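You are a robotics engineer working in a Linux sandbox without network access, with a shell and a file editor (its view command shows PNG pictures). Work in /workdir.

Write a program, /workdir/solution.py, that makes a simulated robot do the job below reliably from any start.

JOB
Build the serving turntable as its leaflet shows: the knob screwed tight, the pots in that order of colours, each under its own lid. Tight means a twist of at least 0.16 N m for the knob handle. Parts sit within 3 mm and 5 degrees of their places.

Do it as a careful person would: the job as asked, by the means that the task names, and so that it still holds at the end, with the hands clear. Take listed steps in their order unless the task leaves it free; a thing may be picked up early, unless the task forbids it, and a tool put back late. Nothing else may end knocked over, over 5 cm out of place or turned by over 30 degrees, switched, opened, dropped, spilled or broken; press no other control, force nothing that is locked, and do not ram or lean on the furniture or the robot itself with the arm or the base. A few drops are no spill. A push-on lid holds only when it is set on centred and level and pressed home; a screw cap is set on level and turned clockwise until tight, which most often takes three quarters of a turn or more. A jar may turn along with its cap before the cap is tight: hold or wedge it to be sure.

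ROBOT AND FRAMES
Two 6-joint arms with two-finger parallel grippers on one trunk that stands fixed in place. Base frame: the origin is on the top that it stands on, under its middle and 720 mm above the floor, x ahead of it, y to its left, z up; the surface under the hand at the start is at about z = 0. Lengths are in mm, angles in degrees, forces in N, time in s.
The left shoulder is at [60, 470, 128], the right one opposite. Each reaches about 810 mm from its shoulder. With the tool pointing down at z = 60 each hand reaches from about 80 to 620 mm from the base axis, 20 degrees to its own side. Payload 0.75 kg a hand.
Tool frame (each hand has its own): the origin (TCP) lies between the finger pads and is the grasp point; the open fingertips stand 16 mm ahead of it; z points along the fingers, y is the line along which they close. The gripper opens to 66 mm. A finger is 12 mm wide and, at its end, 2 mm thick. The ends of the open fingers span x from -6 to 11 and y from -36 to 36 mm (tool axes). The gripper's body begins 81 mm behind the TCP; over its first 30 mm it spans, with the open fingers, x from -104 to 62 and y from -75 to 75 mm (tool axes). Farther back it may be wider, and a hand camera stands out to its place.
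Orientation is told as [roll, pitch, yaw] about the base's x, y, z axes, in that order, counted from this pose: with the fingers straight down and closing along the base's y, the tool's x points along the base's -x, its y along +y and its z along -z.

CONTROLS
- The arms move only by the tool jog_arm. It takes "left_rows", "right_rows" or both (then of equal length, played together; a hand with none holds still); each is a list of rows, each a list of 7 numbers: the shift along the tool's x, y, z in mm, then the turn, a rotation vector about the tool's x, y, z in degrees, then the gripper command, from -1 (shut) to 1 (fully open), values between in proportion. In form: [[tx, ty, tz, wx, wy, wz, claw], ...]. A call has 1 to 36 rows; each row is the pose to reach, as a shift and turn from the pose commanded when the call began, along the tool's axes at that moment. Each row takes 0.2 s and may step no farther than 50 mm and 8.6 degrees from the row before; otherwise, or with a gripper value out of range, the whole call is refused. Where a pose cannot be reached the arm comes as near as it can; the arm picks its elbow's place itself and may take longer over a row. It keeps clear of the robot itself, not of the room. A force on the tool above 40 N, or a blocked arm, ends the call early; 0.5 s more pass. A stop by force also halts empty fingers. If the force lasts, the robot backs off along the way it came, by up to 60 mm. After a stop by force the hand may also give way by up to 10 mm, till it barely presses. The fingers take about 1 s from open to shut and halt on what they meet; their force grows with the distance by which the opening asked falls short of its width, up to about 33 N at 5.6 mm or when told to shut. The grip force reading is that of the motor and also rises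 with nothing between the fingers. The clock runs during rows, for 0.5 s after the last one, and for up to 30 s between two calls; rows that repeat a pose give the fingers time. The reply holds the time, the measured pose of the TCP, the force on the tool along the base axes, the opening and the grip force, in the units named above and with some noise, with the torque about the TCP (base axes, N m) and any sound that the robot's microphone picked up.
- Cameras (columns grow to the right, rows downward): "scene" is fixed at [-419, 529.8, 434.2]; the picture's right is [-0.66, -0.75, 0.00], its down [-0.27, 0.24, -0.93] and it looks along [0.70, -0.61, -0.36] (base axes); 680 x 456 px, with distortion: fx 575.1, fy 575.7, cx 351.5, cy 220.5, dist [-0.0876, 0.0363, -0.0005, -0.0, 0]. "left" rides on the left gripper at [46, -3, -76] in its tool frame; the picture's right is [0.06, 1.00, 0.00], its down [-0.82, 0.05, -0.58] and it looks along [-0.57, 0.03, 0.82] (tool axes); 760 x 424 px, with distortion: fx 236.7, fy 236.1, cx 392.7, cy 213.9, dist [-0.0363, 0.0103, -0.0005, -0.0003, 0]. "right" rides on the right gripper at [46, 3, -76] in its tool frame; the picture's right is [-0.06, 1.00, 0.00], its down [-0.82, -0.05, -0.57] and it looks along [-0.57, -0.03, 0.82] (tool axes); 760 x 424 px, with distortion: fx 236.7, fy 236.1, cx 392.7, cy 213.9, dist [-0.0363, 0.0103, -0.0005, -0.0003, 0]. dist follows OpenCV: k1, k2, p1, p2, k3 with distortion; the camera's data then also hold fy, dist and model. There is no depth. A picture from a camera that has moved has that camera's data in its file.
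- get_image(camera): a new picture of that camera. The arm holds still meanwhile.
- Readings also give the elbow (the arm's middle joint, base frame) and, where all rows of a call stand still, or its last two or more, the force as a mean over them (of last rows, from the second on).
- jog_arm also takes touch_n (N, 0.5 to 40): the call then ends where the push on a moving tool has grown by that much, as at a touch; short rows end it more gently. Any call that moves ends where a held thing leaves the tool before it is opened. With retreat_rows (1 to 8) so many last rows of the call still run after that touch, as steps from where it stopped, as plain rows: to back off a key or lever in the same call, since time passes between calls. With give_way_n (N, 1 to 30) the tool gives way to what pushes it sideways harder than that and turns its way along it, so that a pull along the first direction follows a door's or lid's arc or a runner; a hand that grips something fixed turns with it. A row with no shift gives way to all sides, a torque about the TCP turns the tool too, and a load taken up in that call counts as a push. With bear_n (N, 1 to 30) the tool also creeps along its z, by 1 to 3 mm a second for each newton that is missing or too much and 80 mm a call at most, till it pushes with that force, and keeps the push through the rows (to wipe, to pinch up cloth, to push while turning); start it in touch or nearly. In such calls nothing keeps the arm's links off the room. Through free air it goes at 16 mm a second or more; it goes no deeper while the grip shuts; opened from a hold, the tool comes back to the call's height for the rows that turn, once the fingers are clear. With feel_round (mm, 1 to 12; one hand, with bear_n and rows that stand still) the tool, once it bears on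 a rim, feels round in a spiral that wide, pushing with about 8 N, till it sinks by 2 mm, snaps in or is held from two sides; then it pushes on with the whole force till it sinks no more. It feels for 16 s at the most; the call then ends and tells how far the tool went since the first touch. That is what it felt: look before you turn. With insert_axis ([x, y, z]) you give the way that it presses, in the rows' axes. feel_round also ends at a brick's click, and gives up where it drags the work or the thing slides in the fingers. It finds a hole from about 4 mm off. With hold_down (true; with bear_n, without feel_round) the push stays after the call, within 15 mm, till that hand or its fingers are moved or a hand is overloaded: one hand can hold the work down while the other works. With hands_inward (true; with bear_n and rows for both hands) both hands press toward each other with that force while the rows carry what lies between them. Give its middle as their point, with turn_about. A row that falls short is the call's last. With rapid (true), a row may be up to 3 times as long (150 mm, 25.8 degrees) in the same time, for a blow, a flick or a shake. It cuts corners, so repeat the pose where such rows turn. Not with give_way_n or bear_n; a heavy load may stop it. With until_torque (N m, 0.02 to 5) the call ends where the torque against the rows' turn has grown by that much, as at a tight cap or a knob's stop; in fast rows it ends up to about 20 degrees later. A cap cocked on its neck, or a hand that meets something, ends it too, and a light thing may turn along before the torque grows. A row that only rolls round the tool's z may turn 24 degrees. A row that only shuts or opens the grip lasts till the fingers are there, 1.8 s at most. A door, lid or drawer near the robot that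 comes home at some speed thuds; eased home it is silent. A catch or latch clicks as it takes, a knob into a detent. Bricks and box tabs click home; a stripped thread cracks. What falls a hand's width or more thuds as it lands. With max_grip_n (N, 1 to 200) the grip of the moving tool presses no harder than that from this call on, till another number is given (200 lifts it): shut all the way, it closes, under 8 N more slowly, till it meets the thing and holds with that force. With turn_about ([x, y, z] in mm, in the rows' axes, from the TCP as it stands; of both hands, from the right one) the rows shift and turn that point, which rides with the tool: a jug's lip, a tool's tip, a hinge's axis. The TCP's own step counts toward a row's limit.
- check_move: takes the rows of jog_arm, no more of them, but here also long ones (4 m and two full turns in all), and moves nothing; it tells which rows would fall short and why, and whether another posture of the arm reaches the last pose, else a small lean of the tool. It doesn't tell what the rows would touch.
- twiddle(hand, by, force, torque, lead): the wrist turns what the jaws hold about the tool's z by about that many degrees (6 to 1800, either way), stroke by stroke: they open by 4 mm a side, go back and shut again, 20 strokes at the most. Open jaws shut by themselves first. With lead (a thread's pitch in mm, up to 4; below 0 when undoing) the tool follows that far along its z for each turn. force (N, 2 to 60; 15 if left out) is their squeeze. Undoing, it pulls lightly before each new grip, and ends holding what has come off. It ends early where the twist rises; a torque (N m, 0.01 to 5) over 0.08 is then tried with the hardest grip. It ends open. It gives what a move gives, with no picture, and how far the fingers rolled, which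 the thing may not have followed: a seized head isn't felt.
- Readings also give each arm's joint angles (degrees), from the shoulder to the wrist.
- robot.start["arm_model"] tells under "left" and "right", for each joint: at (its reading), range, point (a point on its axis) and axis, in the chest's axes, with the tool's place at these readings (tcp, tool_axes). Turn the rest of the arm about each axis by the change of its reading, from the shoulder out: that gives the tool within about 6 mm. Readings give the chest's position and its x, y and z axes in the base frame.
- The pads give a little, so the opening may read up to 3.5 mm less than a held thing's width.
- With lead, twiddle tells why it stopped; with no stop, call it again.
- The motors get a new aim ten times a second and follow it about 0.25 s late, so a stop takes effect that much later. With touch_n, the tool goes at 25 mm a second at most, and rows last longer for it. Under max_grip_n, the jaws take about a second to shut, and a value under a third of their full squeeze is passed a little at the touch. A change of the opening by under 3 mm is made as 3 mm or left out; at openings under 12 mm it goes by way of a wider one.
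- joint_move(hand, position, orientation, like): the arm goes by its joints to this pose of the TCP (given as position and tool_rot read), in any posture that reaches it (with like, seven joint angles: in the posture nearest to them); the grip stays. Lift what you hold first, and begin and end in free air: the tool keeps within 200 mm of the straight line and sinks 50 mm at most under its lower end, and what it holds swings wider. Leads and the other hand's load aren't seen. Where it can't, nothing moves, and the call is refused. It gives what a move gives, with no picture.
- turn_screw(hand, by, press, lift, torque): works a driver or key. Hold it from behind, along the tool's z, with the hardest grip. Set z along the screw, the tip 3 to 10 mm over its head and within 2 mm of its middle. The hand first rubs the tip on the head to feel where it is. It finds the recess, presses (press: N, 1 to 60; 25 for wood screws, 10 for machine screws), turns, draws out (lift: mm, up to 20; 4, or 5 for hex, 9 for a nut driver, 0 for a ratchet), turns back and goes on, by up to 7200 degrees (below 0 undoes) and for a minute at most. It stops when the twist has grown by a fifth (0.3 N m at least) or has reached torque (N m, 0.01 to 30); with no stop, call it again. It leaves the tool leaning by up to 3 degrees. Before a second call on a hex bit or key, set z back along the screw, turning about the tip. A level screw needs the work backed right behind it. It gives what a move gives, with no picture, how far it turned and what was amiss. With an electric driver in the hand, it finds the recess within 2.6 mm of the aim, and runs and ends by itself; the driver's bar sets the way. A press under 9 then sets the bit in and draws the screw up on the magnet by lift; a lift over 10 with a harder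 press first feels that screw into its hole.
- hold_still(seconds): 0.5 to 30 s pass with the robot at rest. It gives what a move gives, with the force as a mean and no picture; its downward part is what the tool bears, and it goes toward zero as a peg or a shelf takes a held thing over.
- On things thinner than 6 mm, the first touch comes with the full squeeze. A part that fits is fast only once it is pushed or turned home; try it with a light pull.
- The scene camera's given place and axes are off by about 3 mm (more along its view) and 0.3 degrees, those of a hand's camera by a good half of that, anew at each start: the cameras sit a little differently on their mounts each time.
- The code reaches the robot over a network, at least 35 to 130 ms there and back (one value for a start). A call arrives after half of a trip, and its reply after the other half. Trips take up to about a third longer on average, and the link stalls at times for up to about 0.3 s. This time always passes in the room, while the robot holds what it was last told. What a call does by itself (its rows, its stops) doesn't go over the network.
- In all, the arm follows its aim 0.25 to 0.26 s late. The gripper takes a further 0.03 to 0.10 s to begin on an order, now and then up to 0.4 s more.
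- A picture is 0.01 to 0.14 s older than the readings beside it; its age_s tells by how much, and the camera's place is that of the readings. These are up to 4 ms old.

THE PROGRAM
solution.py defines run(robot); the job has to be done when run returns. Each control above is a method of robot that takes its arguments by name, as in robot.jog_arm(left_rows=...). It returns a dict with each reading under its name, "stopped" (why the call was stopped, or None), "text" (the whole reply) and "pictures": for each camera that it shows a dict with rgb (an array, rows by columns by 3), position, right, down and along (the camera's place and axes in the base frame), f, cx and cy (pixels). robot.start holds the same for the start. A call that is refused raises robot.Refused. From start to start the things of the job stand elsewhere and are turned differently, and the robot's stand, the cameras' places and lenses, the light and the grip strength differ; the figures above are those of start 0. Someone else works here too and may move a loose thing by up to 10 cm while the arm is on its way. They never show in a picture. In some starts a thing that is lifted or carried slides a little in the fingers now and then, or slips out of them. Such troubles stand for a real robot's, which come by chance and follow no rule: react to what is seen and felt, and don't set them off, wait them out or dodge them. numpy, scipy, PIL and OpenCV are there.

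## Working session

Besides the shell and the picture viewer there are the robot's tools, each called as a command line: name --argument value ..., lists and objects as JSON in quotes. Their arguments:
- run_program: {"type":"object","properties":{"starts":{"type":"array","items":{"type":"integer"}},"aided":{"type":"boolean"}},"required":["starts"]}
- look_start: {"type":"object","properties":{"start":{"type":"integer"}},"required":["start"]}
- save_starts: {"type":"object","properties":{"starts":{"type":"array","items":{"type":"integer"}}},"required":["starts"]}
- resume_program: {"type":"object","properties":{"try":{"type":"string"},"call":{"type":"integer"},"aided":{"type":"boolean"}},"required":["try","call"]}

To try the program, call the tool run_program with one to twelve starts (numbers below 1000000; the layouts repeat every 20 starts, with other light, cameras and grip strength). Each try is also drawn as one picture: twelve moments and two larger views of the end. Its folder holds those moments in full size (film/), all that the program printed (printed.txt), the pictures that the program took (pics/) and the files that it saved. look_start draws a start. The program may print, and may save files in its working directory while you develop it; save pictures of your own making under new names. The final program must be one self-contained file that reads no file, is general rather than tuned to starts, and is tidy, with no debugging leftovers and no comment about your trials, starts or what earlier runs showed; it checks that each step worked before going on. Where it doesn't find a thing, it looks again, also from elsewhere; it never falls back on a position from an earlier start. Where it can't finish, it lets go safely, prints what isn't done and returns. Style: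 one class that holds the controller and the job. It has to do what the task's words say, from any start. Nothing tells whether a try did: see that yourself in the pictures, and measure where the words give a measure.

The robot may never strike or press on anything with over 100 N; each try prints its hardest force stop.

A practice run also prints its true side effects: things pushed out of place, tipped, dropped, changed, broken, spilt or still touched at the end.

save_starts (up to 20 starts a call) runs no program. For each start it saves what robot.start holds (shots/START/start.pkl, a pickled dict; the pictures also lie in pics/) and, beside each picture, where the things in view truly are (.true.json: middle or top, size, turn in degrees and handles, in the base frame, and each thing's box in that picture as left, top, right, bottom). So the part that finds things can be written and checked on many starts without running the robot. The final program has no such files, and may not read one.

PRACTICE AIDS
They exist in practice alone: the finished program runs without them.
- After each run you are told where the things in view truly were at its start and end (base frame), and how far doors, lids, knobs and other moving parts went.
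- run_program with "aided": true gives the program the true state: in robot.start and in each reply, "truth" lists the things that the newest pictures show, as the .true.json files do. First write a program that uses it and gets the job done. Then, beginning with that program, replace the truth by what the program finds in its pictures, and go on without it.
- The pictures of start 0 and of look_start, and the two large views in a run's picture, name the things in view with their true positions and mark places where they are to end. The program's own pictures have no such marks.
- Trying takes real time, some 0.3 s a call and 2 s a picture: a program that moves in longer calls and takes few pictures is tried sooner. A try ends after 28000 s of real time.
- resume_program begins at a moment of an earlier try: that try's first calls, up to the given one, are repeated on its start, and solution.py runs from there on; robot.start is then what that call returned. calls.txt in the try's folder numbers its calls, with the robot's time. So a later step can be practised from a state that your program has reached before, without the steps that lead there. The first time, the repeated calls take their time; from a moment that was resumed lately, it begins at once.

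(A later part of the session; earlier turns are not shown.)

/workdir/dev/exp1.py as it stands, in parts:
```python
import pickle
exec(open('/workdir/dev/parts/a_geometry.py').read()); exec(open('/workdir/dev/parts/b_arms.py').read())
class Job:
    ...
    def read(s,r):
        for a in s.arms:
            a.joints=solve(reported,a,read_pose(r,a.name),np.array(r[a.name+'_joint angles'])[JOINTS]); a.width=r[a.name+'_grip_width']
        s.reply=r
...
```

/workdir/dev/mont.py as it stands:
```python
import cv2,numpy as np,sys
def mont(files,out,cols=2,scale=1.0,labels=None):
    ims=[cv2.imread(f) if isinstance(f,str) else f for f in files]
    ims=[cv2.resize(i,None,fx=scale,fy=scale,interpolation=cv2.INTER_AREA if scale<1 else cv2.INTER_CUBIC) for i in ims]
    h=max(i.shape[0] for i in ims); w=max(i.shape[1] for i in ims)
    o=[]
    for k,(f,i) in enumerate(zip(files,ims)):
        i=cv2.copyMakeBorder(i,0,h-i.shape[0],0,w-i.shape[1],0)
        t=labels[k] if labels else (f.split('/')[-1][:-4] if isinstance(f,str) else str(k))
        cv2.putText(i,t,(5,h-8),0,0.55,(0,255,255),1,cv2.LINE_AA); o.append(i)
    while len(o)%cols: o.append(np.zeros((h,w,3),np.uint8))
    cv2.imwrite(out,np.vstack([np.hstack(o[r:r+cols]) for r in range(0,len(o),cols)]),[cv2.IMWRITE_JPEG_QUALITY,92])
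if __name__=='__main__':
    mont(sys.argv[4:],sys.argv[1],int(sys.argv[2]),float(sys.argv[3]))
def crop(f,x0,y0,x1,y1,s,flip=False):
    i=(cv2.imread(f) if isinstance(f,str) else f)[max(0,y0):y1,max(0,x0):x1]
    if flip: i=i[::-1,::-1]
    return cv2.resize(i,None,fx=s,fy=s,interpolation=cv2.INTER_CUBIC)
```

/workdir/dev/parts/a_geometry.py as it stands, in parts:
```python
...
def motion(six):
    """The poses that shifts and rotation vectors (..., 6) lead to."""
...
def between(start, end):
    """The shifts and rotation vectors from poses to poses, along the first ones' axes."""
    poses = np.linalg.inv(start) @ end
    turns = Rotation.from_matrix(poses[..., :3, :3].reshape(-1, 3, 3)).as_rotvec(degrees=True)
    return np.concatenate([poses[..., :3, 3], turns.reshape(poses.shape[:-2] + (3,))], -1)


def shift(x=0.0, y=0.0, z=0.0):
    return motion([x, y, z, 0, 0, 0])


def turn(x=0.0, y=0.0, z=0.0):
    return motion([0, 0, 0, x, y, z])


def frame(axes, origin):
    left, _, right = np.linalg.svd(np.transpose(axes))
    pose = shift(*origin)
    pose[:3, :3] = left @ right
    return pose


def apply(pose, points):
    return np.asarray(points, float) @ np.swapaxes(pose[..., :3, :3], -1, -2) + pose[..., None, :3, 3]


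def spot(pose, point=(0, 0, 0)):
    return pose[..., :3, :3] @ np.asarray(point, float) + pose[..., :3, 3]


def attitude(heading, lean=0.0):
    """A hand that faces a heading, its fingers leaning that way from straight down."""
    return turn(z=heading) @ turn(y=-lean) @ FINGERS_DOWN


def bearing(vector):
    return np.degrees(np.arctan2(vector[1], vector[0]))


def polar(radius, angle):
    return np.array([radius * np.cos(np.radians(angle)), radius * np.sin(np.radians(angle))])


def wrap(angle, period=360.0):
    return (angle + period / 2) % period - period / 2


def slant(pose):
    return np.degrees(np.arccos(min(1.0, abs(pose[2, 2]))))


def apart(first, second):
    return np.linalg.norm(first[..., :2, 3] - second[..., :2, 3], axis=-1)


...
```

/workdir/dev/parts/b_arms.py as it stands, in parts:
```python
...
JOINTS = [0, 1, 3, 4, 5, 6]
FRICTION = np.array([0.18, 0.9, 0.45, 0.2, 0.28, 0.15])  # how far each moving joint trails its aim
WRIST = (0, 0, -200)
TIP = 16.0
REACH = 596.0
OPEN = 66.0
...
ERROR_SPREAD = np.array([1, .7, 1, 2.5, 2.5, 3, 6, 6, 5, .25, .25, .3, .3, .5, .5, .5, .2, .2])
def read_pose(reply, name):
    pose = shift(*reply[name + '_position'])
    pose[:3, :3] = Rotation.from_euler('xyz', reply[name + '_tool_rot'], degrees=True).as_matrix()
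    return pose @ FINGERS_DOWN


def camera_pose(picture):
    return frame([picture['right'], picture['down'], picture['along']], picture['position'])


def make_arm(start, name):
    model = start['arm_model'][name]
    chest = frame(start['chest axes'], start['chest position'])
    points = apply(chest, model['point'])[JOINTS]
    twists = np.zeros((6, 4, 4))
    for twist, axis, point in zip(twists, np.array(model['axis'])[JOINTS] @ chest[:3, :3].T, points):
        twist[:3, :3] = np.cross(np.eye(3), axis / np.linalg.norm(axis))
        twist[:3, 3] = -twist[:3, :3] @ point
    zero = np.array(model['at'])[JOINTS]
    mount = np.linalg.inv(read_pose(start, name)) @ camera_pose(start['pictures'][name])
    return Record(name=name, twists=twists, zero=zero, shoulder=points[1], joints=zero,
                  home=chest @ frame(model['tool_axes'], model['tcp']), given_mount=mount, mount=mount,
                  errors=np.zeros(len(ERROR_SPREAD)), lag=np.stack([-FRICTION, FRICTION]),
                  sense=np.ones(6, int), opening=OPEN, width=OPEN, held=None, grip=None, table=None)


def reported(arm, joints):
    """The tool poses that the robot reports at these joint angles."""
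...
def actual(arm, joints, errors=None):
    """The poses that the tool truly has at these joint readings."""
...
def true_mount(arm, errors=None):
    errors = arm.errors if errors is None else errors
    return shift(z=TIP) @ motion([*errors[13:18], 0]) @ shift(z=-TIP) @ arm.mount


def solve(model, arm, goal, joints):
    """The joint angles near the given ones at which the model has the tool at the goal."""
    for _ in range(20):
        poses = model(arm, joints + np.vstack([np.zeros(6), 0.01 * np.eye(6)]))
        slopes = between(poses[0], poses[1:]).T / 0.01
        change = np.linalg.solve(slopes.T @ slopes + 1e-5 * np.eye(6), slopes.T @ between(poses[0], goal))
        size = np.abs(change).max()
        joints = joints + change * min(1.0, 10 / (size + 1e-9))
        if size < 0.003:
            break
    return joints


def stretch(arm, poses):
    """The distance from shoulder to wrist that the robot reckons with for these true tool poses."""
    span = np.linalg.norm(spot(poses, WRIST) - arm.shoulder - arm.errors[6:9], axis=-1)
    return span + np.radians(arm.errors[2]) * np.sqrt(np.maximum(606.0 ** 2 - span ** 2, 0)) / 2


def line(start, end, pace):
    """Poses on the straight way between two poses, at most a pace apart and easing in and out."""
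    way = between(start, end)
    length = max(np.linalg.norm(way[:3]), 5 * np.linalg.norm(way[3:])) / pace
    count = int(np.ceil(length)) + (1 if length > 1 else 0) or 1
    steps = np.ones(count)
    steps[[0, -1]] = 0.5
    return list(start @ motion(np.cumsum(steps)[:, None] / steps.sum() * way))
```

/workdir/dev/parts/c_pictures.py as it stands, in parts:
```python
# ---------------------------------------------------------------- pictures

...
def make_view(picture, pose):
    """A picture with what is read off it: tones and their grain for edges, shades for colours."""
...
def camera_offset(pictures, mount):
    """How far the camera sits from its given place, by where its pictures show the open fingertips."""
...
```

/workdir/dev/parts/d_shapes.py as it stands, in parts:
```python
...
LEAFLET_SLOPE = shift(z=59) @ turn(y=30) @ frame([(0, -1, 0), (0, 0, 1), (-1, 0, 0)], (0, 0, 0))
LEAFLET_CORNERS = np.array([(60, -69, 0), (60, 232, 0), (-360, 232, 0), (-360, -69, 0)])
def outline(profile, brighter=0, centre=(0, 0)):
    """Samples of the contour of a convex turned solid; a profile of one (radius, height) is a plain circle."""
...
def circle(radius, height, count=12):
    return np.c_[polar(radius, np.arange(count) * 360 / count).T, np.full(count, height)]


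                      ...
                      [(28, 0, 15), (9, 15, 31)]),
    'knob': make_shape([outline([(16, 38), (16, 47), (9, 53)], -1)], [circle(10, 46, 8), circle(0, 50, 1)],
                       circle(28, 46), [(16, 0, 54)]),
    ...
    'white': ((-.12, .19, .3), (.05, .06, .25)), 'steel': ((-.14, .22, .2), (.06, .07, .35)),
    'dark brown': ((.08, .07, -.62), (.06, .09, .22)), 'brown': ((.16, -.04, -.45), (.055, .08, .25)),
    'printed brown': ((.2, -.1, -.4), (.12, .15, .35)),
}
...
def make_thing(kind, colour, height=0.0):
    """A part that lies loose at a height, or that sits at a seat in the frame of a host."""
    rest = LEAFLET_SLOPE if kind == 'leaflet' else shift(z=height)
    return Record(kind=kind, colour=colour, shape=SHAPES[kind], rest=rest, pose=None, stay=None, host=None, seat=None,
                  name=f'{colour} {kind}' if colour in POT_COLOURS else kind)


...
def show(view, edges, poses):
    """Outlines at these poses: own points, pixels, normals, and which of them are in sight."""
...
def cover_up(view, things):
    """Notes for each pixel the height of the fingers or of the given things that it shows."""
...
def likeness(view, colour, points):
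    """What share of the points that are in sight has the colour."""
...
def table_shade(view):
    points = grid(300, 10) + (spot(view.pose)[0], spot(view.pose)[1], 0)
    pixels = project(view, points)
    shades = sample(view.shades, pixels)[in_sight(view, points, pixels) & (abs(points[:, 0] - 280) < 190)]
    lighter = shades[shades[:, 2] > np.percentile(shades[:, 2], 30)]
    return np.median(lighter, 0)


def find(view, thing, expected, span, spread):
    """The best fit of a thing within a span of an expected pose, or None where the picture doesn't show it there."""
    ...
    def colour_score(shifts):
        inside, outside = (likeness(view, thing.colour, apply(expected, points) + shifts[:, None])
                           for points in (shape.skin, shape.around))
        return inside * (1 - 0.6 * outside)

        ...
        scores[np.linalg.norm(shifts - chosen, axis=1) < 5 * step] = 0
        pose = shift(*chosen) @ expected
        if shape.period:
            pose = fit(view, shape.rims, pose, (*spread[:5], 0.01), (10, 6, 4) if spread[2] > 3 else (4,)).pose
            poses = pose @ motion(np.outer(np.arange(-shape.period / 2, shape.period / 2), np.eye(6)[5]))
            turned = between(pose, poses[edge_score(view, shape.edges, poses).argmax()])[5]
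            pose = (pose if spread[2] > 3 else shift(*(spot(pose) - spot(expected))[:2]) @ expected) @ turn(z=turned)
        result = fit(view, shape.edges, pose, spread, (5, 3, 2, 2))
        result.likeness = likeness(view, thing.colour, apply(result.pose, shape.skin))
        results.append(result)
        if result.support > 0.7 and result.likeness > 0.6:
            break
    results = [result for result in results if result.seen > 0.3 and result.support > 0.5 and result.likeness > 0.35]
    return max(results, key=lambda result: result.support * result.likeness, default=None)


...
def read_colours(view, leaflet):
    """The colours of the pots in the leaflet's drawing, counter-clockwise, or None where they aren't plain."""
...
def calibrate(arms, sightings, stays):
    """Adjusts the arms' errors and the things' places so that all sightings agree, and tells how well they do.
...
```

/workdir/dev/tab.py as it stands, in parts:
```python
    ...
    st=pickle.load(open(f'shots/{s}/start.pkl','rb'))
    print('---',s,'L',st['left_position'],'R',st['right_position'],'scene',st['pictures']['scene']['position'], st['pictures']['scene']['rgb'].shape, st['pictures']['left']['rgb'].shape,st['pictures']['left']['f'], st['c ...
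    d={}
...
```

View /workdir/view/a.jpg

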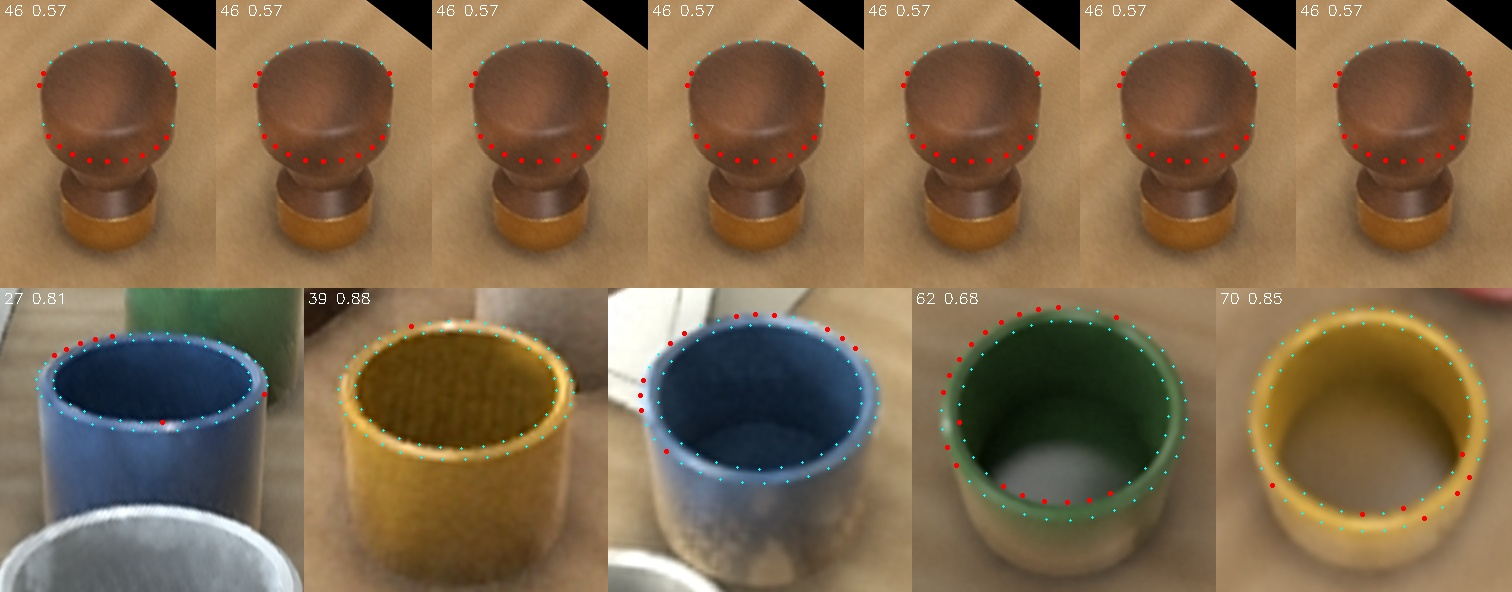

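```bash
cd /workdir/dev && python - <<'E'
s=open('parts/d_shapes.py').read()
s=s.replace("outline([(16, 38), (16, 47), (9, 53)], -1)","outline([(13, 28), (16, 35), (16, 46), (12, 51)], -1)")
s=s.replace('''        result.likeness = likeness(view, thing.colour, apply(result.pose, shape.skin))
''','''        result.likeness = colour_score(spot(result.pose)[None] - spot(expected))[0]
''')
open('parts/d_shapes.py','w').write(s)
s=open('parts/b_arms.py').read()
s=s.replace("FRICTION = np.array([0.18, 0.9, 0.45, 0.2, 0.28, 0.15])  # how far each moving joint trails its aim\n",
"# How far a joint's aim lies from where it comes to rest, after turning down and after turning up.\nLAG = np.array([[-.14, -2.7, -.77, -.05, -.3, -.15], [.14, -.2, .15, .05, .3, .15]])\n")
s=s.replace('''    return Record(name=name, twists=twists, zero=zero, shoulder=points[1], joints=zero,
                  home=chest @ frame(model['tool_axes'], model['tcp']), given_mount=mount, mount=mount,
                  errors=np.zeros(len(ERROR_SPREAD)), lag=np.stack([-FRICTION, FRICTION]),
                  sense=np.ones(6, int), opening=OPEN, width=OPEN, held=None, grip=None, table=None)''',
'''    return Record(name=name, side=np.sign(points[1, 1]), twists=twists, zero=zero, shoulder=points[1], joints=zero,
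                  limits=np.array(model['range'])[JOINTS].T, home=chest @ frame(model['tool_axes'], model['tcp']),
                  given_mount=mount, mount=mount, errors=np.zeros(len(ERROR_SPREAD)), table=None, lag=LAG.copy(),
                  sense=np.ones(6, int), command=None, opening=OPEN, width=OPEN, held=None, grip=None, parked=False)''')
s=s.replace("    for _ in range(20):\n        poses = model","    for _ in range(40):\n        poses = model")
s=s.replace('''def stretch(arm, poses):''','''def posture(arm, goal):
    """The joint angles that truly bring the tool to a pose, or None where there are none."""
    joints = wrap(solve(actual, arm, goal, arm.joints))
    within = (arm.limits[0] + 2 < joints).all() and (joints < arm.limits[1] - 2).all()
    return joints if within and np.abs(between(actual(arm, joints), goal)).max() < 0.1 else None


def leverage(arm, joints):
    """How each joint's lag scales with the weight that it bears in a posture."""
    lever = np.linalg.norm((spot(reported(arm, joints), (0, 0, -170)) - arm.shoulder)[:2])
    return np.array([1, lever / 500, max(0.3, (lever - 306 * np.sin(np.radians(joints[1]))) / 300), 1, 1, 1])


def stretch(arm, poses):''')
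open('parts/b_arms.py','w').write(s)
E
cat > parts/e_room.py <<'E'
# ---------------------------------------------------------------- room for the hand

# Cylinders (x, y, radius, top) that are always there: the table, the robot's pole and the arms' feet.
FIXTURES = [(0, 0, 5000, 0), (0, 0, 48, 70), (-10, 0, 32, 600), (60, 470, 62, 180), (60, -470, 62, 180)]
# How each kind is held: the height of the spot on its axis, where that spot lies between the pads, the width there,
# the opening with which it is taken and let go, and how high above its seat it first can touch its host.
GRASPS = {
    'ball': Record(height=10, pad=(3.7, 0, 11.5), width=20, opening=38, entry=10),
    'platter': Record(height=31, pad=(4, 0, 0), width=38, opening=60, entry=59),
    'knob': Record(height=42, pad=(0, 0, 0), width=32, opening=52, entry=15),
    'pot': Record(height=33, pad=(4, 0, 0), width=56, opening=66, entry=10),
    'lid': Record(height=25, pad=(3.7, 0, 9), width=16, opening=36, entry=6),
}


def block(*spans):
    ticks = [np.linspace(low, high, int(np.ceil((high - low) / 13)) + 1) for low, high in spans]
    return np.stack(np.meshgrid(*ticks), -1).reshape(-1, 3)


def hand_points(opening):
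    """Points that outline a hand: its rail, its camera, the housing opposite that, and its fingers."""
    parts = [block((-28, 28), (-75, 75), (-76, -76)), block((36, 62), (-12, 12), (-66, -66)),
             block((-106, -40), (-24, 24), (-95, -95)), block((-106, -106), (-24, 24), (-150, -110))]
    for z in np.linspace(TIP, -62, 7):
        rise = TIP - z
        finger = block((-2 - rise / 5, 9 + min(rise / 4, 8)), (opening / 2, opening / 2 + 2 + rise / 2), (z, z))
        parts += [finger, finger * (1, -1, 1)]
    return np.vstack(parts)


def gaps(points, things):
    """How far each point is from the nearest fixture or thing; all that lies behind the leaflet counts as solid."""
    nearest = np.full(points.shape[:-1], np.inf)
    for x, y, radius, top in FIXTURES + [(*thing.pose[:2, 3], radius, thing.pose[2, 3] + top)
                                         for thing in things for radius, _, top in thing.shape.solids]:
        aside = np.hypot(points[..., 0] - x, points[..., 1] - y) - radius
        nearest = np.minimum(nearest, np.maximum(aside, points[..., 2] - top))
    for leaflet in (thing for thing in things if thing.kind == 'leaflet'):
        local = (points - spot(leaflet.pose)) @ LEAFLET_SLOPE[:3, :3] - LEAFLET_CORNERS[1]
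        nearest = np.minimum(nearest, np.max([local[..., 0], local[..., 2], points[..., 2] - 265], 0) - 3)
    return nearest


def room(tools, opening, things):
    """How much room a hand has to spare at each pose, allowing more for its body than for its fingertips."""
    points = hand_points(opening)
    return (gaps(apply(tools, points), things) - 0.1 * (TIP - points[:, 2])).min(-1)


def grip_for(kind, lean):
    """Where a part is to lie in the frame of a hand that takes it leaning."""
    grasp = GRASPS[kind]
    tip_aside = 0.06 * lean if kind == 'ball' else 0.0
    return shift(*grasp.pad) @ shift(x=tip_aside) @ np.linalg.inv(shift(z=grasp.height) @ attitude(0, lean))


def tool_for(point, heading, grip):
    """The pose of a hand that faces a heading and has the part in its grip standing level on a point."""
    hold = np.linalg.inv(grip)
    return shift(*point) @ turn(z=heading - bearing(-hold[:3, 0])) @ hold


def headings_for(arm, point, grip, opening, rise, things):
    """The costs and headings, cheapest first, with which an arm can hold a part on a point and lift it from there."""
    turns = np.arange(-140, 141, 10)
    headings = turns + bearing(point - arm.shoulder)
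    tools = np.array([tool_for(point, heading, grip) for heading in headings])
    spare = REACH - np.maximum(stretch(arm, tools), stretch(arm, shift(z=rise) @ tools))
    turns, headings, tools, spare = (column[spare > 0] for column in (turns, headings, tools, spare))
    free = room(tools, opening, things)
    costs = (turns / 60) ** 2 + np.maximum(8 - free, 0) ** 2 / 6 + np.maximum(15 - spare, 0) / 10
    return sorted((cost, heading) for cost, heading, gap in zip(costs, headings, free) if gap > -3)


def within_reach(arm, pose):
    """A pose, drawn toward the shoulder as far as the arm's reach asks."""
    inward = polar(-2, bearing(spot(pose, WRIST) - arm.shoulder))
    for _ in range(150):
        if stretch(arm, pose) > REACH:
            pose = shift(*inward) @ pose
    return pose


def crossing(arm, start, end, pace):
    """Poses between two postures: the wrist goes straight, and the hand turns as the joints would turn it."""
    first, last = spot(actual(arm, start), WRIST), spot(actual(arm, end), WRIST)
    shares = eased(max(np.linalg.norm(last - first), 5 * np.abs(end - start).max()) / pace)[:, None]
    poses = actual(arm, start + shares * (end - start))
    poses[:, :3, 3] += first + shares * (last - first) - spot(poses, WRIST)
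    return poses


def route(arm, goal, things):
    """The poses of the lowest way to a goal that leaves room for the hand and its load: up, across and down."""
    start = actual(arm, arm.joints)
    load = np.zeros((0, 3))
    if arm.held:
        radius = arm.held.shape.solids[0][0]
        load = apply(arm.grip, np.vstack([circle(ring, 0, 12 + int(ring / 2)) for ring in np.arange(radius, 0, -9)]))
    low, high = sorted([start[2, 3], goal[2, 3]])
    best, most = None, -np.inf
    for level in np.append(low, np.arange(high, high + 160, 10)):
        corners = [within_reach(arm, shift(z=max(0, level - pose[2, 3])) @ pose) for pose in (start, goal)]
        ends = [posture(arm, corner) for corner in corners]
        if ends[0] is None or ends[1] is None:
            continue
        tools = crossing(arm, *ends, 8)
        free = min(room(tools, max(arm.width, arm.opening), things).min(),
                   gaps(apply(tools, load), things).min(initial=np.inf))
        if free > most + 1:
            most, best = free, [*line(start, corners[0], 25), *crossing(arm, *ends, 36), *line(corners[1], goal, 25)]
        if free > 10:
            break
    return best if most > -3 else None


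E
python - <<'E'
s=open('/workdir/dev/parts/b_arms.py').read()
i=s.index('def line(start')
s=s[:i]+'''def eased(length):
    """The shares of a way at which its rows end, given its length in rows; the first and last go half as far."""
    steps = np.ones(int(np.ceil(length)) + 1 if length > 1 else 1)
    steps[[0, -1]] = 0.5
    return np.cumsum(steps) / steps.sum()


def line(start, end, pace):
    """Poses on the straight way between two poses, at most a pace apart."""
    way = between(start, end)
    return start @ motion(eased(max(np.linalg.norm(way[:3]), 5 * np.linalg.norm(way[3:])) / pace)[:, None] * way)


'''
open('/workdir/dev/parts/b_arms.py','w').write(s)
E
sed -n 1,12p /workdir/runs/008_start203/calls.txt | cut -c1-200; grep -rh "check_move" /workdir/runs/*/printed.txt /workdir/runs/*/calls.txt | head -5 | cut -c1-400
```

```text
1 0.8 s joint_move
2 1.7 s joint_move
3 4.1 s jog_arm
4 6.1 s jog_arm
5 6.2 s get_image
6 8.8 s jog_arm
7 8.9 s get_image
8 11.6 s jog_arm
9 11.7 s get_image
10 15.9 s jog_arm
11 16.0 s get_image
12 18.7 s jog_arm
```

```bash
cd /workdir/dev && cat > parts/f_job.py <<'E'
# ---------------------------------------------------------------- the job

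# Hand poses (x, y, z, heading) of the left arm, mirrored for the right one, that together overlook its half.
LOOKOUTS = [(270, 70, 230, -20), (290, 270, 270, 0), (140, 230, 280, 0), (410, 280, 250, 0), (270, 430, 260, 0),
            (150, 110, 240, -30), (370, 130, 210, -10), (200, 170, 160, -20), (340, 330, 160, -20)]
PARK = (270, 390, 230, -10)
# Hand poses (distance from the base's axis, z, lean, roll) from which an arm is calibrated.
CHECKS = [(80, 185, 15, 0), (85, 170, 15, 45), (85, 170, 15, -45), (125, 140, 30, 0), (110, 130, 0, 0)]
LEANS = (0, 10, 20, 30, 40)
PLATTER_SEAT, KNOB_SEAT, POT_SEAT, LID_SEAT, BALL_SEAT = 40.0, 44.0, 8.2, 36.0, 20.0


class Unfinished(Exception):
    """The job can't go on."""


class Setback(Exception):
    """A step has to be begun again."""


class TurntableJob:
    def __init__(self, robot):
        self.robot = robot
        self.left, self.right = self.arms = [make_arm(robot.start, name) for name in ('left', 'right')]
        self.leaflet = make_thing('leaflet', 'printed brown')
        self.base = make_thing('base', 'dark brown')
        self.balls = [make_thing('ball', 'steel', 11.0) for _ in RINGS]
        self.platter = make_thing('platter', 'brown')
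        self.knob = make_thing('knob', 'brown')
        self.pots = {colour: make_thing('pot', colour) for colour in POT_COLOURS}
        self.lids = {colour: make_thing('lid', colour) for colour in POT_COLOURS}
        self.things = [self.base, self.leaflet, self.platter, *self.pots.values(), *self.lids.values(), self.knob,
                       *self.balls]
        self.order = None
        self.sightings, self.stays = [], []
        self.reply = None
        self.read(robot.start)

    # ------------------------------------------------------------ moving

    def read(self, reply):
        self.reply = reply
        for arm in self.arms:
            joints = np.array(reply[arm.name + '_joint angles'])[JOINTS]
            arm.joints = solve(reported, arm, read_pose(reply, arm.name), joints)
            arm.width = reply[arm.name + '_grip_width']

    def sync(self, arm):
        """Makes the pose from which rows are counted a known one again: the one that holds the arm where it is."""
        aim = arm.joints + arm.lag.mean(0) * leverage(arm, arm.joints)
        pose = reported(arm, aim)
        angles = Rotation.from_matrix((pose @ FINGERS_DOWN)[:3, :3]).as_euler('xyz', degrees=True)
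        self.read(self.robot.joint_move(hand=arm.name, position=spot(pose).tolist(), orientation=angles.tolist(),
                                        like=np.insert(arm.joints, 2, 0).tolist()))
        arm.aim = aim

    def play(self, arm, aims, **options):
        """Sends aims for the joints as rows, and tells whether all of them ran."""
        steps = [arm.aim]
        for aim in aims:
            way = between(*reported(arm, np.array([steps[-1], aim])))
            count = 1 + int(max(np.linalg.norm(way[:3]) / 45, np.linalg.norm(way[3:]) / 8))
            steps.extend(np.linspace(steps[-1], aim, count + 1)[1:])
        for first in range(1, len(steps), 36):
            chunk = np.array(steps[first:first + 36])
            rows = np.c_[between(reported(arm, arm.aim), reported(arm, chunk)),
                         np.full(len(chunk), 2 * arm.opening / OPEN - 1)]
            self.read(self.robot.jog_arm(**{arm.name + '_rows': rows.tolist()}, **options))
            arm.aim = chunk[-1]
            if self.reply['stopped'] or 'out of reach' in self.reply['text']:
                self.sync(arm)
                return False
        return True

    def drive(self, arm, poses, learn=0.4, **options):
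        """Takes the tool through true poses, aiming each joint past them by as much as it has been trailing."""
        start = goal = turned = arm.joints
        aims = []
        for pose in poses:
            goal = solve(actual, arm, pose, goal)
            moving = np.abs(goal - turned) > 0.03
            arm.sense, turned = np.where(moving, goal > turned, arm.sense), np.where(moving, goal, turned)
            aims.append(goal + arm.lag[arm.sense, range(6)] * leverage(arm, goal))
        arm.parked = False
        if not self.play(arm, aims + aims[-1:], **options):
            return False
        miss = np.clip((goal - arm.joints) / leverage(arm, goal), -0.8, 0.8)
        arm.lag[arm.sense, range(6)] += learn * miss * (np.abs(goal - start) > 0.03)
        return True

    def move(self, arm, goal, pace=10, **options):
        return self.drive(arm, line(actual(arm, arm.joints), goal, pace), **options)

    def travel(self, arm, goal):
        other = self.arms[arm is self.left]
        if not other.parked and not other.held:
            self.park(other)
        self.go(arm, goal)

    def go(self, arm, goal):
        poses = route(arm, goal, self.obstacles())
        if poses is None:
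            raise Setback(f'the {arm.name} hand finds no clear way')
        if not self.drive(arm, poses):
            raise Setback(f'the {arm.name} hand was stopped on its way')

    def park(self, arm):
        self.go(arm, station(arm, *PARK))
        arm.parked = True

    def settle(self, arm, goal, tolerance=0.35):
        """Nudges the tool until it stands over a goal, leaving alone what is already near enough."""
        for _ in range(6):
            now, aim = actual(arm, arm.joints), goal.copy()
            if np.linalg.norm(between(now, goal)[3:]) < 0.7:
                aim[:3, :3] = now[:3, :3]
            if abs(now[2, 3] - goal[2, 3]) < max(1.2, tolerance):
                aim[2, 3] = now[2, 3]
            if np.abs(between(now, aim)).max() < tolerance:
                break
            self.move(arm, aim, learn=0.3)

    def set_opening(self, arm, opening):
        arm.opening = opening
        self.play(arm, [arm.aim])

    # ------------------------------------------------------------ seeing

    def obstacles(self):
        held = [arm.held for arm in self.arms]
        return [thing for thing in self.things if thing.pose is not None and not any(thing is one for one in held)]

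    def look(self, arm):
        picture = self.robot.get_image(camera=arm.name)['pictures'][arm.name]
        arm.joints = solve(reported, arm, camera_pose(picture) @ np.linalg.inv(arm.given_mount), arm.joints)
        view = make_view(picture, None)
        view.arm, view.joints, view.width = arm, arm.joints, arm.width
        self.orient(view)
        if arm.table is None:
            cover_up(view, [])
            arm.table = table_shade(view)
        view.table = arm.table
        return view

    def orient(self, view):
        view.tool = actual(view.arm, view.joints)
        view.pose = view.tool @ true_mount(view.arm)
        for arm in self.arms:
            if arm.held:
                arm.held.pose = actual(arm, arm.joints) @ arm.grip

    def measure(self, view, thing, span, spread=(50, 50, 1.5, .3, .3, 20), expected=None):
        if expected is None:
            expected = shift(*view.pose[:2, 3]) @ thing.rest if thing.pose is None else thing.pose
        cover_up(view, [other for other in self.things if other.pose is not None and other is not thing])
        return find(view, thing, expected, span, spread)

    def sight(self, view, thing, span=12):
        """Looks for a thing near where it was, or all over the picture, and notes where it is."""
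        result = self.measure(view, thing, 400 if thing.pose is None else span)
        if result is None or (thing.pose is None or span > 30) and not convincing(view, result):
            return False
        if thing.host is None and thing.shape.skin[0, 0] > 20 and result.support > 0.65 and result.seen > 0.45:
            if thing.stay is not None and apart(result.pose, self.stays[thing.stay]) > 7:
                thing.stay = None
            self.record(view, thing, result)
        self.put(thing, view.pose @ result.relative)
        return True

    def record(self, view, thing, result):
        """Adds a sighting of a thing that stands level at a known height to the calibration."""
        if thing.stay is None:
            thing.stay = len(self.stays)
            self.stays.append(levelled(thing, result.pose))
        result.hand, result.stay, result.joints = int(view.arm is self.right), thing.stay, view.joints
        self.sightings.append(result)
        misses = calibrate(self.arms, self.sightings, self.stays)
        self.orient(view)
        return misses

    def put(self, thing, pose):
        """Notes where a thing is; what sits on it goes along."""
        thing.pose = levelled(thing, pose)
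        for other in self.things:
            if other.host is thing:
                self.put(other, thing.pose @ other.seat)

    def calibrate_arm(self, arm):
        """Finds the errors of an arm's readings from pictures of the base in several postures."""
        base, rough = self.base, (50, 50, 8, 3, 3, 20)
        for lookout in [LOOKOUTS[0], *LOOKOUTS]:
            self.travel(arm, shift(z=max(0, 220 - lookout[2])) @ station(arm, *lookout))
            view, base.stay, count, pictures = self.look(arm), None, len(self.sightings), []
            result = self.measure(view, base, 300, rough)
            if result is None:
                continue
            for check in [None, *CHECKS]:
                if check:
                    distance, height, lean, roll = check
                    heading = bearing(spot(base.pose) - arm.shoulder)
                    pose = shift(*base.pose[:2, 3], height) @ turn(z=heading) @ shift(x=-distance) @ attitude(0, lean)
                    self.travel(arm, within_reach(arm, pose @ turn(z=roll)))
                    view = self.look(arm)
                    result = self.measure(view, base, 45, rough)
                pictures.append(view.picture)
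                if result:
                    misses = self.record(view, base, result)
                    self.put(base, self.stays[base.stay])
            if len(self.sightings) - count > 4 and misses[count:].max() < 12:
                arm.mount = shift(*camera_offset(pictures, arm.given_mount)) @ arm.given_mount
                calibrate(self.arms, self.sightings, self.stays)
                return
            del self.sightings[count:]
            arm.errors = np.zeros_like(arm.errors)
        raise Unfinished('the base was not found')

    def calibrate_arms(self):
        for arm in self.arms:
            self.sync(arm)
        self.calibrate_arm(self.left)
        first = self.base.stay
        self.calibrate_arm(self.right)
        if apart(self.stays[first], self.stays[self.base.stay]) < 35:
            for sighting in self.sightings:
                sighting.stay = first
            self.base.stay = first
            calibrate(self.arms, self.sightings, self.stays)
        self.put(self.base, self.stays[self.base.stay])

    def scan(self, view, things):
        for thing in things:
            if thing.pose is not None:
                self.sight(view, thing) if thing.kind != 'leaflet' and thing.host is None else None
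            else:
                self.sight(view, thing)
        if self.order is None and self.leaflet.pose is not None:
            result = self.measure(view, self.leaflet, 12)
            if result and result.support > 0.7:
                self.order = read_colours(view, result)

    def survey(self):
        """Looks from one lookout after the other until every part is found and the leaflet is read."""
        for arm in (self.right, self.left):
            for lookout in LOOKOUTS[:3 + (arm is self.right)]:
                self.travel(arm, station(arm, *lookout))
                self.scan(self.look(arm), [thing for thing in self.things if arm is self.left or thing.kind != 'ball'])

    # ------------------------------------------------------------ taking and setting down

    def plan(self, arm, thing, point):
        """The cost, grip and heading of the best way for an arm to take a thing and set it on a point."""
        grasp = GRASPS[thing.kind]
        others = [other for other in self.obstacles() if other is not thing]
        best = (np.inf, None, None)
        for lean in LEANS:
            if lean / 8 < best[0]:
                grip = grip_for(thing.kind, lean)
                taking = headings_for(arm, spot(thing.pose), grip, grasp.opening, self.hover_rise(thing), others)
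                setting = headings_for(arm, point, grip, grasp.opening, grasp.entry + 20, others)
                if taking and setting and taking[0][0] + setting[0][0] + lean / 8 < best[0]:
                    best = (taking[0][0] + setting[0][0] + lean / 8, grip, taking[0][1])
        return best

    @staticmethod
    def hover_rise(thing):
        """How far above its grasp a hand has to be for its fingertips to clear a thing and its neighbours."""
        grasp = GRASPS[thing.kind]
        return max(thing.shape.top + 12, 55 - thing.pose[2, 3]) - grasp.height + TIP - grasp.pad[2]

    def take(self, arm, thing, point):
        grasp = GRASPS[thing.kind]
        _, grip, heading = self.plan(arm, thing, point)
        if grip is None:
            raise Setback(f'the {thing.name} is out of reach')
        arm.opening = grasp.opening
        self.travel(arm, shift(z=self.hover_rise(thing)) @ tool_for(spot(thing.pose), heading, grip))
        if not self.sight(self.look(arm), thing):
            raise Setback(f'the {thing.name} is not where it was')
        goal = tool_for(spot(thing.pose), heading, grip)
        self.drive(arm, [*line(actual(arm, arm.joints), shift(z=self.hover_rise(thing) - 8) @ goal, 6),
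                         *line(shift(z=self.hover_rise(thing) - 8) @ goal, goal, 9)])
        self.settle(arm, goal, 0.8)
        tool = actual(arm, arm.joints)
        self.set_opening(arm, 0.0)
        arm.held, arm.grip, thing.stay = thing, np.linalg.inv(tool) @ thing.pose, None
        arm.grip[1, 3] = 0
        arm.free_lag = arm.lag.copy()
        self.move(arm, shift(z=12) @ actual(arm, arm.joints), 4)
        if abs(arm.width - grasp.width + 1) > 4:
            raise Setback(f'the {thing.name} was not gripped')

    def check_grip(self, view):
        arm = view.arm
        cover_up(view, [])
        result = find(view, arm.held, view.tool @ arm.grip, 4, (3, 3, 2, 2, 2, 5))
        if result:
            arm.grip = np.linalg.inv(view.tool) @ result.pose
            self.orient(view)
        return result

    def line_up(self, arm, host, seat, heading, rise):
        view = self.look(arm)
        if arm.held.kind != 'ball':
            self.check_grip(view)
        self.sight(view, host, 6)
        goal = tool_for(spot(host.pose @ seat), heading, arm.grip)
        self.move(arm, shift(z=rise) @ goal, 5)
        self.settle(arm, shift(z=rise) @ goal)
        return goal

    def bring(self, arm, host, seat):
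        grasp = GRASPS[arm.held.kind]
        point = spot(host.pose @ seat)
        heading = headings_for(arm, point, arm.grip, grasp.opening, grasp.entry + 20, self.obstacles())[0][1]
        self.travel(arm, shift(z=grasp.entry + 20) @ tool_for(point, heading, arm.grip))
        return heading

    def release(self, arm, host, seat):
        thing = arm.held
        self.set_opening(arm, GRASPS[thing.kind].opening)
        arm.held, arm.lag = None, arm.free_lag
        thing.host, thing.seat, thing.rest = host, seat, shift(z=(host.pose @ seat)[2, 3])
        self.put(thing, host.pose @ seat)
        self.move(arm, shift(z=self.hover_rise(thing)) @ actual(arm, arm.joints), 8)


def station(arm, x, y, z, heading):
    return within_reach(arm, shift(x, arm.side * y, z) @ attitude(arm.side * heading))


def levelled(thing, pose):
    if thing.kind == 'leaflet':
        return shift(*pose[:2, 3]) @ thing.rest
    return shift(*pose[:2, 3]) @ thing.rest @ turn(z=bearing(pose[:3, 0]))


def convincing(view, result):
    """Whether a fit is good enough to be believed where nothing was expected."""
    distance = np.linalg.norm(result.relative[:3, 3])
    return result.seen > 0.6 and result.support > 0.58 and result.likeness > 0.45 and distance < 480
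E
cat > build.py <<'E'
import glob,sys
s=''.join(open(f).read().rstrip('\n')+'\n\n\n' for f in sorted(glob.glob('/workdir/dev/parts/*.py'))).rstrip('\n')+'\n'
open('/workdir/dev/job.py','w').write(s)
if len(sys.argv)>1: open('/workdir/solution.py','w').write(s)
E
cat > lab.py <<'E'
# development harness around the job: logging, overlays, checkpoints
import pickle,sys,time,traceback,copy,os
from job import *
import job
np.set_printoptions(precision=1,suppress=True,linewidth=220)
class Counter:
    def __init__(s,robot,n=0): s.r=robot; s.n=n; s.start=robot.start; s.Refused=robot.Refused; s.last=None; s.truth={}
    def __getattr__(s,k):
        f=getattr(s.r,k)
        def g(**a):
            s.n+=1; r=f(**a); s.last=r
            if r.get('stopped') or 'reach' in r.get('text',''): print(f'  [{s.n}] {k} STOP',r.get('stopped'),'|',r['text'][-260:].replace('\n',' '))
            elif any(w in r.get('text','').lower() for w in('sound','heard','click','thud')): print(f'  [{s.n}] SOUND',[l for l in r['text'].split('\n') if any(w in l.lower() for w in('sound','heard','click','thud'))])
            return r
        return g
def overlay(v,items):
    im=v.picture['rgb'][...,::-1].copy()
    for edges,P,col in items:
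        _,u,_,seen=show(v,edges,P)
        for x in u[seen].round().astype(int): im[min(max(x[1],0),423),min(max(x[0],0),759)]=col
    return im
class Lab(TurntableJob):
    views=[]; verbose=True
    def log(s,*a): print(f'[{s.robot.n}|{s.reply["clock"]:.0f}s]',*a)
    def look(s,arm):
        v=super().look(arm); v.n=s.robot.n; v.truth=s.robot.last.get('truth')
        pickle.dump(dict(picture=v.picture,pose=v.pose,tool=v.tool,width=v.width,table=v.table,arm=arm.name,held=arm.held and arm.held.name,grip=arm.grip,truth=v.truth,things=[(t.kind,t.colour,t.pose,t.rest) for t in s.things]),open(f'v{v.n:04d}.pkl','wb'))
        return v
    def measure(s,view,thing,span,*a,**k):
        r=super().measure(view,thing,span,*a,**k)
        if s.verbose: s.log('  see',thing.name,'none' if r is None else f'{spot(r.pose)} seen {r.seen:.2f} sup {r.support:.2f} like {r.likeness:.2f}'+(f' d={spot(r.pose)-spot(thing.pose)}' if thing.pose is not None else ''))
        return r
    def check_grip(s,view):
        g=view.arm.grip; r=super().check_grip(view)
        s.log('  grip','none' if r is None else f'{between(g,view.arm.grip)} seen {r.seen:.2f} sup {r.support:.2f} like {r.likeness:.2f} w {view.arm.width}'); return r
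    def state(s,arm,goal=None,tag=''):
        T=actual(arm,arm.joints); s.log(tag,'at',spot(T),'' if goal is None else f'err {spot(T)-spot(goal)} rot {between(goal,T)[3:]}','w',arm.width,'F',s.reply[arm.name+'_contact_force'],'T',s.reply[arm.name+'_ft_torque'])
    def save(s,tag):
        d={k:v for k,v in s.__dict__.items() if k not in('robot','reply')}
        for a in s.arms: a.view=None
        pickle.dump((s.robot.n,d),open(f'ck_{tag}.pkl','wb')); print('CHECKPOINT',tag,s.robot.n)
    @classmethod
    def load(cls,robot,path):
        n,d=pickle.load(open(path,'rb')); s=cls.__new__(cls); s.__dict__.update(d); s.robot=Counter(robot,n); s.reply=robot.start
        for t in s.things: t.shape=SHAPES[t.kind]
        if 'left_position' in robot.start: s.read(robot.start)
        return s
    def summary(s):
        print('order',s.order); print('errors',s.left.errors,s.right.errors)
        print({t.name:None if t.pose is None else tuple(spot(t.pose)[:2].round().astype(int).tolist()) for t in s.things if t.kind!='ball'},[None if t.pose is None else tuple(spot(t.pose)[:2].round().astype(int).tolist()) for t in s.balls])
E
cat > exp2.py <<'E'
from lab import *
def run(robot):
    j=Lab(Counter(robot)); j.verbose=False; t0=time.time()
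    j.calibrate_arms(); j.log('calibrated',time.time()-t0); j.survey(); j.summary(); j.sync(j.left); j.save('survey'); j.verbose=True
    balls(j); j.sync(j.left); j.save('balls')
def balls(j):
    seats=[shift(*r,BALL_SEAT) for r in RINGS]; todo=list(j.balls)
    while seats:
        seat=seats.pop(int(np.argmax([np.linalg.norm(spot(j.base.pose@s)-j.left.shoulder) for s in seats])))
        ball=todo.pop(int(np.argmin([b.pose[1,3] for b in todo]))); point=spot(j.base.pose@seat)
        costs=[j.plan(a,ball,point)[0]+(a is j.right) for a in j.arms]; arm=j.arms[int(np.argmin(costs))]; j.log('ball',arm.name,np.array(costs))
        j.take(arm,ball,point); j.state(arm,tag='taken lean %.0f'%slant(actual(arm,arm.joints)))
        h=j.bring(arm,j.base,seat); goal=j.line_up(arm,j.base,seat,h,7); j.state(arm,goal,'over')
        j.release(arm,j.base,seat); v=j.look(arm); j.sight(v,j.base); j.measure(v,ball,6,(50,50,5,.3,.3,20))
E
python build.py && cat > ../solution.py <<'E'
import sys; sys.path.insert(0,'/workdir/dev')
import exp2
def run(robot): exp2.run(robot)
E
python -c "import exp2"
```

```text
(no output)
```

run_program --starts '[1]' --aided true

```text
start 1: the program crashed; ended at 76 s after 44 calls; force stops 0; side effects: none; picture: runs/009_start1/film.png
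truly, at the start (base frame, mm): turntable base middle [343.0, -9.0, 50.0], turned -100.0 degrees; steel ball middle [153.0, 276.0, 21.0], turned -84.0 degrees; steel ball middle [159.0, 225.0, 21.0], turned -84.0 degrees; steel ball middle [164.0, 173.0, 21.0], turned -84.0 degrees; steel ball middle [170.0, 121.0, 21.0], turned -84.0 degrees; steel ball middle [176.0, 70.0, 21.0], turned -84.0 degrees; platter middle [358.0, 283.0, 22.0], turned -97.0 degrees; relish pot middle [410.0, -177.0, 21.0], turned -81.0 degrees; pot lid middle [153.0, -366.0, 16.0], turned -86.0 degrees; relish pot middle [536.0, -142.0, 21.0], turned -73.0 degrees; pot lid middle [154.0, -120.0, 16.0], turned -97.0 degrees; relish pot middle [323.0, -178.0, 21.0], turned -81.0 degrees; pot lid middle [375.0, -346.0, 16.0], turned -98.0 degrees; relish pot middle [504.0, -266.0, 21.0], turned -91.0 degrees; pot lid middle [177.0, -230.0, 16.0], turned -60.0 degrees; relish pot middle [421.0, -255.0, 21.0], turned -95.0 degrees
truly, at the end (base frame, mm): turntable base middle [343.0, -9.0, 50.0], turned -100.0 degrees; steel ball middle [148.0, 328.0, 21.0], turned -84.0 degrees; steel ball middle [153.0, 276.0, 21.0], turned -84.0 degrees; steel ball middle [159.0, 225.0, 21.0], turned -84.0 degrees; steel ball middle [164.0, 173.0, 21.0], turned -84.0 degrees; steel ball middle [170.0, 121.0, 21.0], turned -84.0 degrees; steel ball middle [176.0, 70.0, 21.0], turned -84.0 degrees; platter middle [358.0, 283.0, 22.0], turned -97.0 degrees; relish pot middle [410.0, -177.0, 21.0], turned -81.0 degrees; pot lid middle [153.0, -366.0, 16.0], turned -86.0 degrees; relish pot middle [536.0, -142.0, 21.0], turned -73.0 degrees; pot lid middle [154.0, -120.0, 16.0], turned -97.0 degrees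; relish pot middle [323.0, -178.0, 21.0], turned -81.0 degrees; pot lid middle [375.0, -346.0, 16.0], turned -98.0 degrees; relish pot middle [504.0, -266.0, 21.0], turned -91.0 degrees; pot lid middle [177.0, -230.0, 16.0], turned -60.0 degrees
[28|46s] calibrated 38.19931244850159
order ('white', 'blue', 'yellow', 'green', 'red')
errors [-0.3  0.3 -0.3  3.5 -0.9 -1.   0.8  0.1  0.7 -0.3 -0.   0.  -0.2 -0.1  0.2 -0.2 -0.  -0.2] [ 0.1  0.1  0.2 -2.9  1.   1.1 -0.8 -0.1  0.2 -0.2 -0.2  0.  -0.1 -0.   0.4 -0.  -0.  -0.1]
{'base': (344, -17), 'leaflet': (534, -37), 'platter': (361, 277), 'red pot': (417, -263), 'green pot': (500, -275), 'yellow pot': (321, -183), 'blue pot': None, 'white pot': (408, -185), 'red lid': (321, -269), 'green lid': (174, -234), 'yellow lid': (371, -353), 'blue lid': (153, -125), 'white lid': (149, -366), 'knob': (509, -364)} [(162, 219), (155, 273), (150, 324), (165, 168), (170, 117), None]
CHECKPOINT survey 44
Traceback (most recent call last):
  File "solution.py", line 3, in run
    def run(robot): exp2.run(robot)
                    ~~~~~~~~^^^^^^^
  File "/workdir/dev/exp2.py", line 5, in run
    balls(j); j.sync(j.left); j.save('balls')
    ~~~~~^^^
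  File "/workdir/dev/exp2.py", line 10, in balls
    ball=todo.pop(int(np.argmin([b.pose[1,3] for b in todo]))); point=spot(j.base.pose@seat)
                                 ~~~~~~^^^^^
TypeError: 'NoneType' object is not subscriptable
```

```bash
cd /workdir/dev && cat > vw.py <<'E'
from lab import *
from mont import *
import glob
def loadv(f):
    d=pickle.load(open(f,'rb')); v=make_view(d['picture'],d['pose']); v.tool=d['tool']; v.width=d['width']; v.table=d['table']; v.d=d; T=[]
    for k,c,p,rest in d['things']:
        t=make_thing(k,c); t.pose=p; t.rest=rest; T.append(t)
    v.T=T; v.known=[t for t in T if t.pose is not None]; cover_up(v,[]); return v
def vfile(run,n): return glob.glob(f'/workdir/runs/{run}*/v{n:04d}.pkl')[0]
def vs(run): return [int(f[-8:-4]) for f in sorted(glob.glob(f'/workdir/runs/{run}*/v*.pkl'))]
def sheet(run,ns,cols=2,scale=1.0,ov=True,box=None):
    ims=[]
    for n in ns:
        v=loadv(vfile(run,n)); im=overlay(v,[(t.shape.edges,t.pose,(255,255,0)) for t in v.known] if ov else [])[::-1,::-1].copy()
        ims.append(im if box is None else im[box[1]:box[3],box[0]:box[2]].copy())
    mont(ims,'/workdir/view/a.jpg',cols,scale,[str(n) for n in ns])
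if __name__=='__main__': sheet(sys.argv[1],[int(x) for x in sys.argv[2:]])
E
python -c "
from vw import *
print(vs('009')); sheet('009',[31,33,35,39,41,43],2,0.9)"
```

```text
[5, 7, 9, 11, 13, 15, 18, 20, 22, 24, 26, 28, 30, 32, 34, 36, 39, 41, 43]Traceback (most recent call last):
  File "<string>", line 3, in <module>
    print(vs('009')); sheet('009',[31,33,35,39,41,43],2,0.9)
                      ~~~~~^^^^^^^^^^^^^^^^^^^^^^^^^^^^^^^^^
  File "/workdir/dev/vw.py", line 14, in sheet
    v=loadv(vfile(run,n)); im=overlay(v,[(t.shape.edges,t.pose,(255,255,0)) for t in v.known] if ov else [])[::-1,::-1].copy()
            ~~~~~^^^^^^^
  File "/workdir/dev/vw.py", line 9, in vfile
    def vfile(run,n): return glob.glob(f'/workdir/runs/{run}*/v{n:04d}.pkl')[0]
                             ~~~~~~~~~~~~~~~~~~~~~~~~~~~~~~~~~~~~~~~~~~~~~~~^^^
IndexError: list index out of range
```

```bash
cd /workdir/dev && python -c "
from vw import *
sheet('009',[30,32,36,41],2,0.9)"
```

```text
(no output)
```

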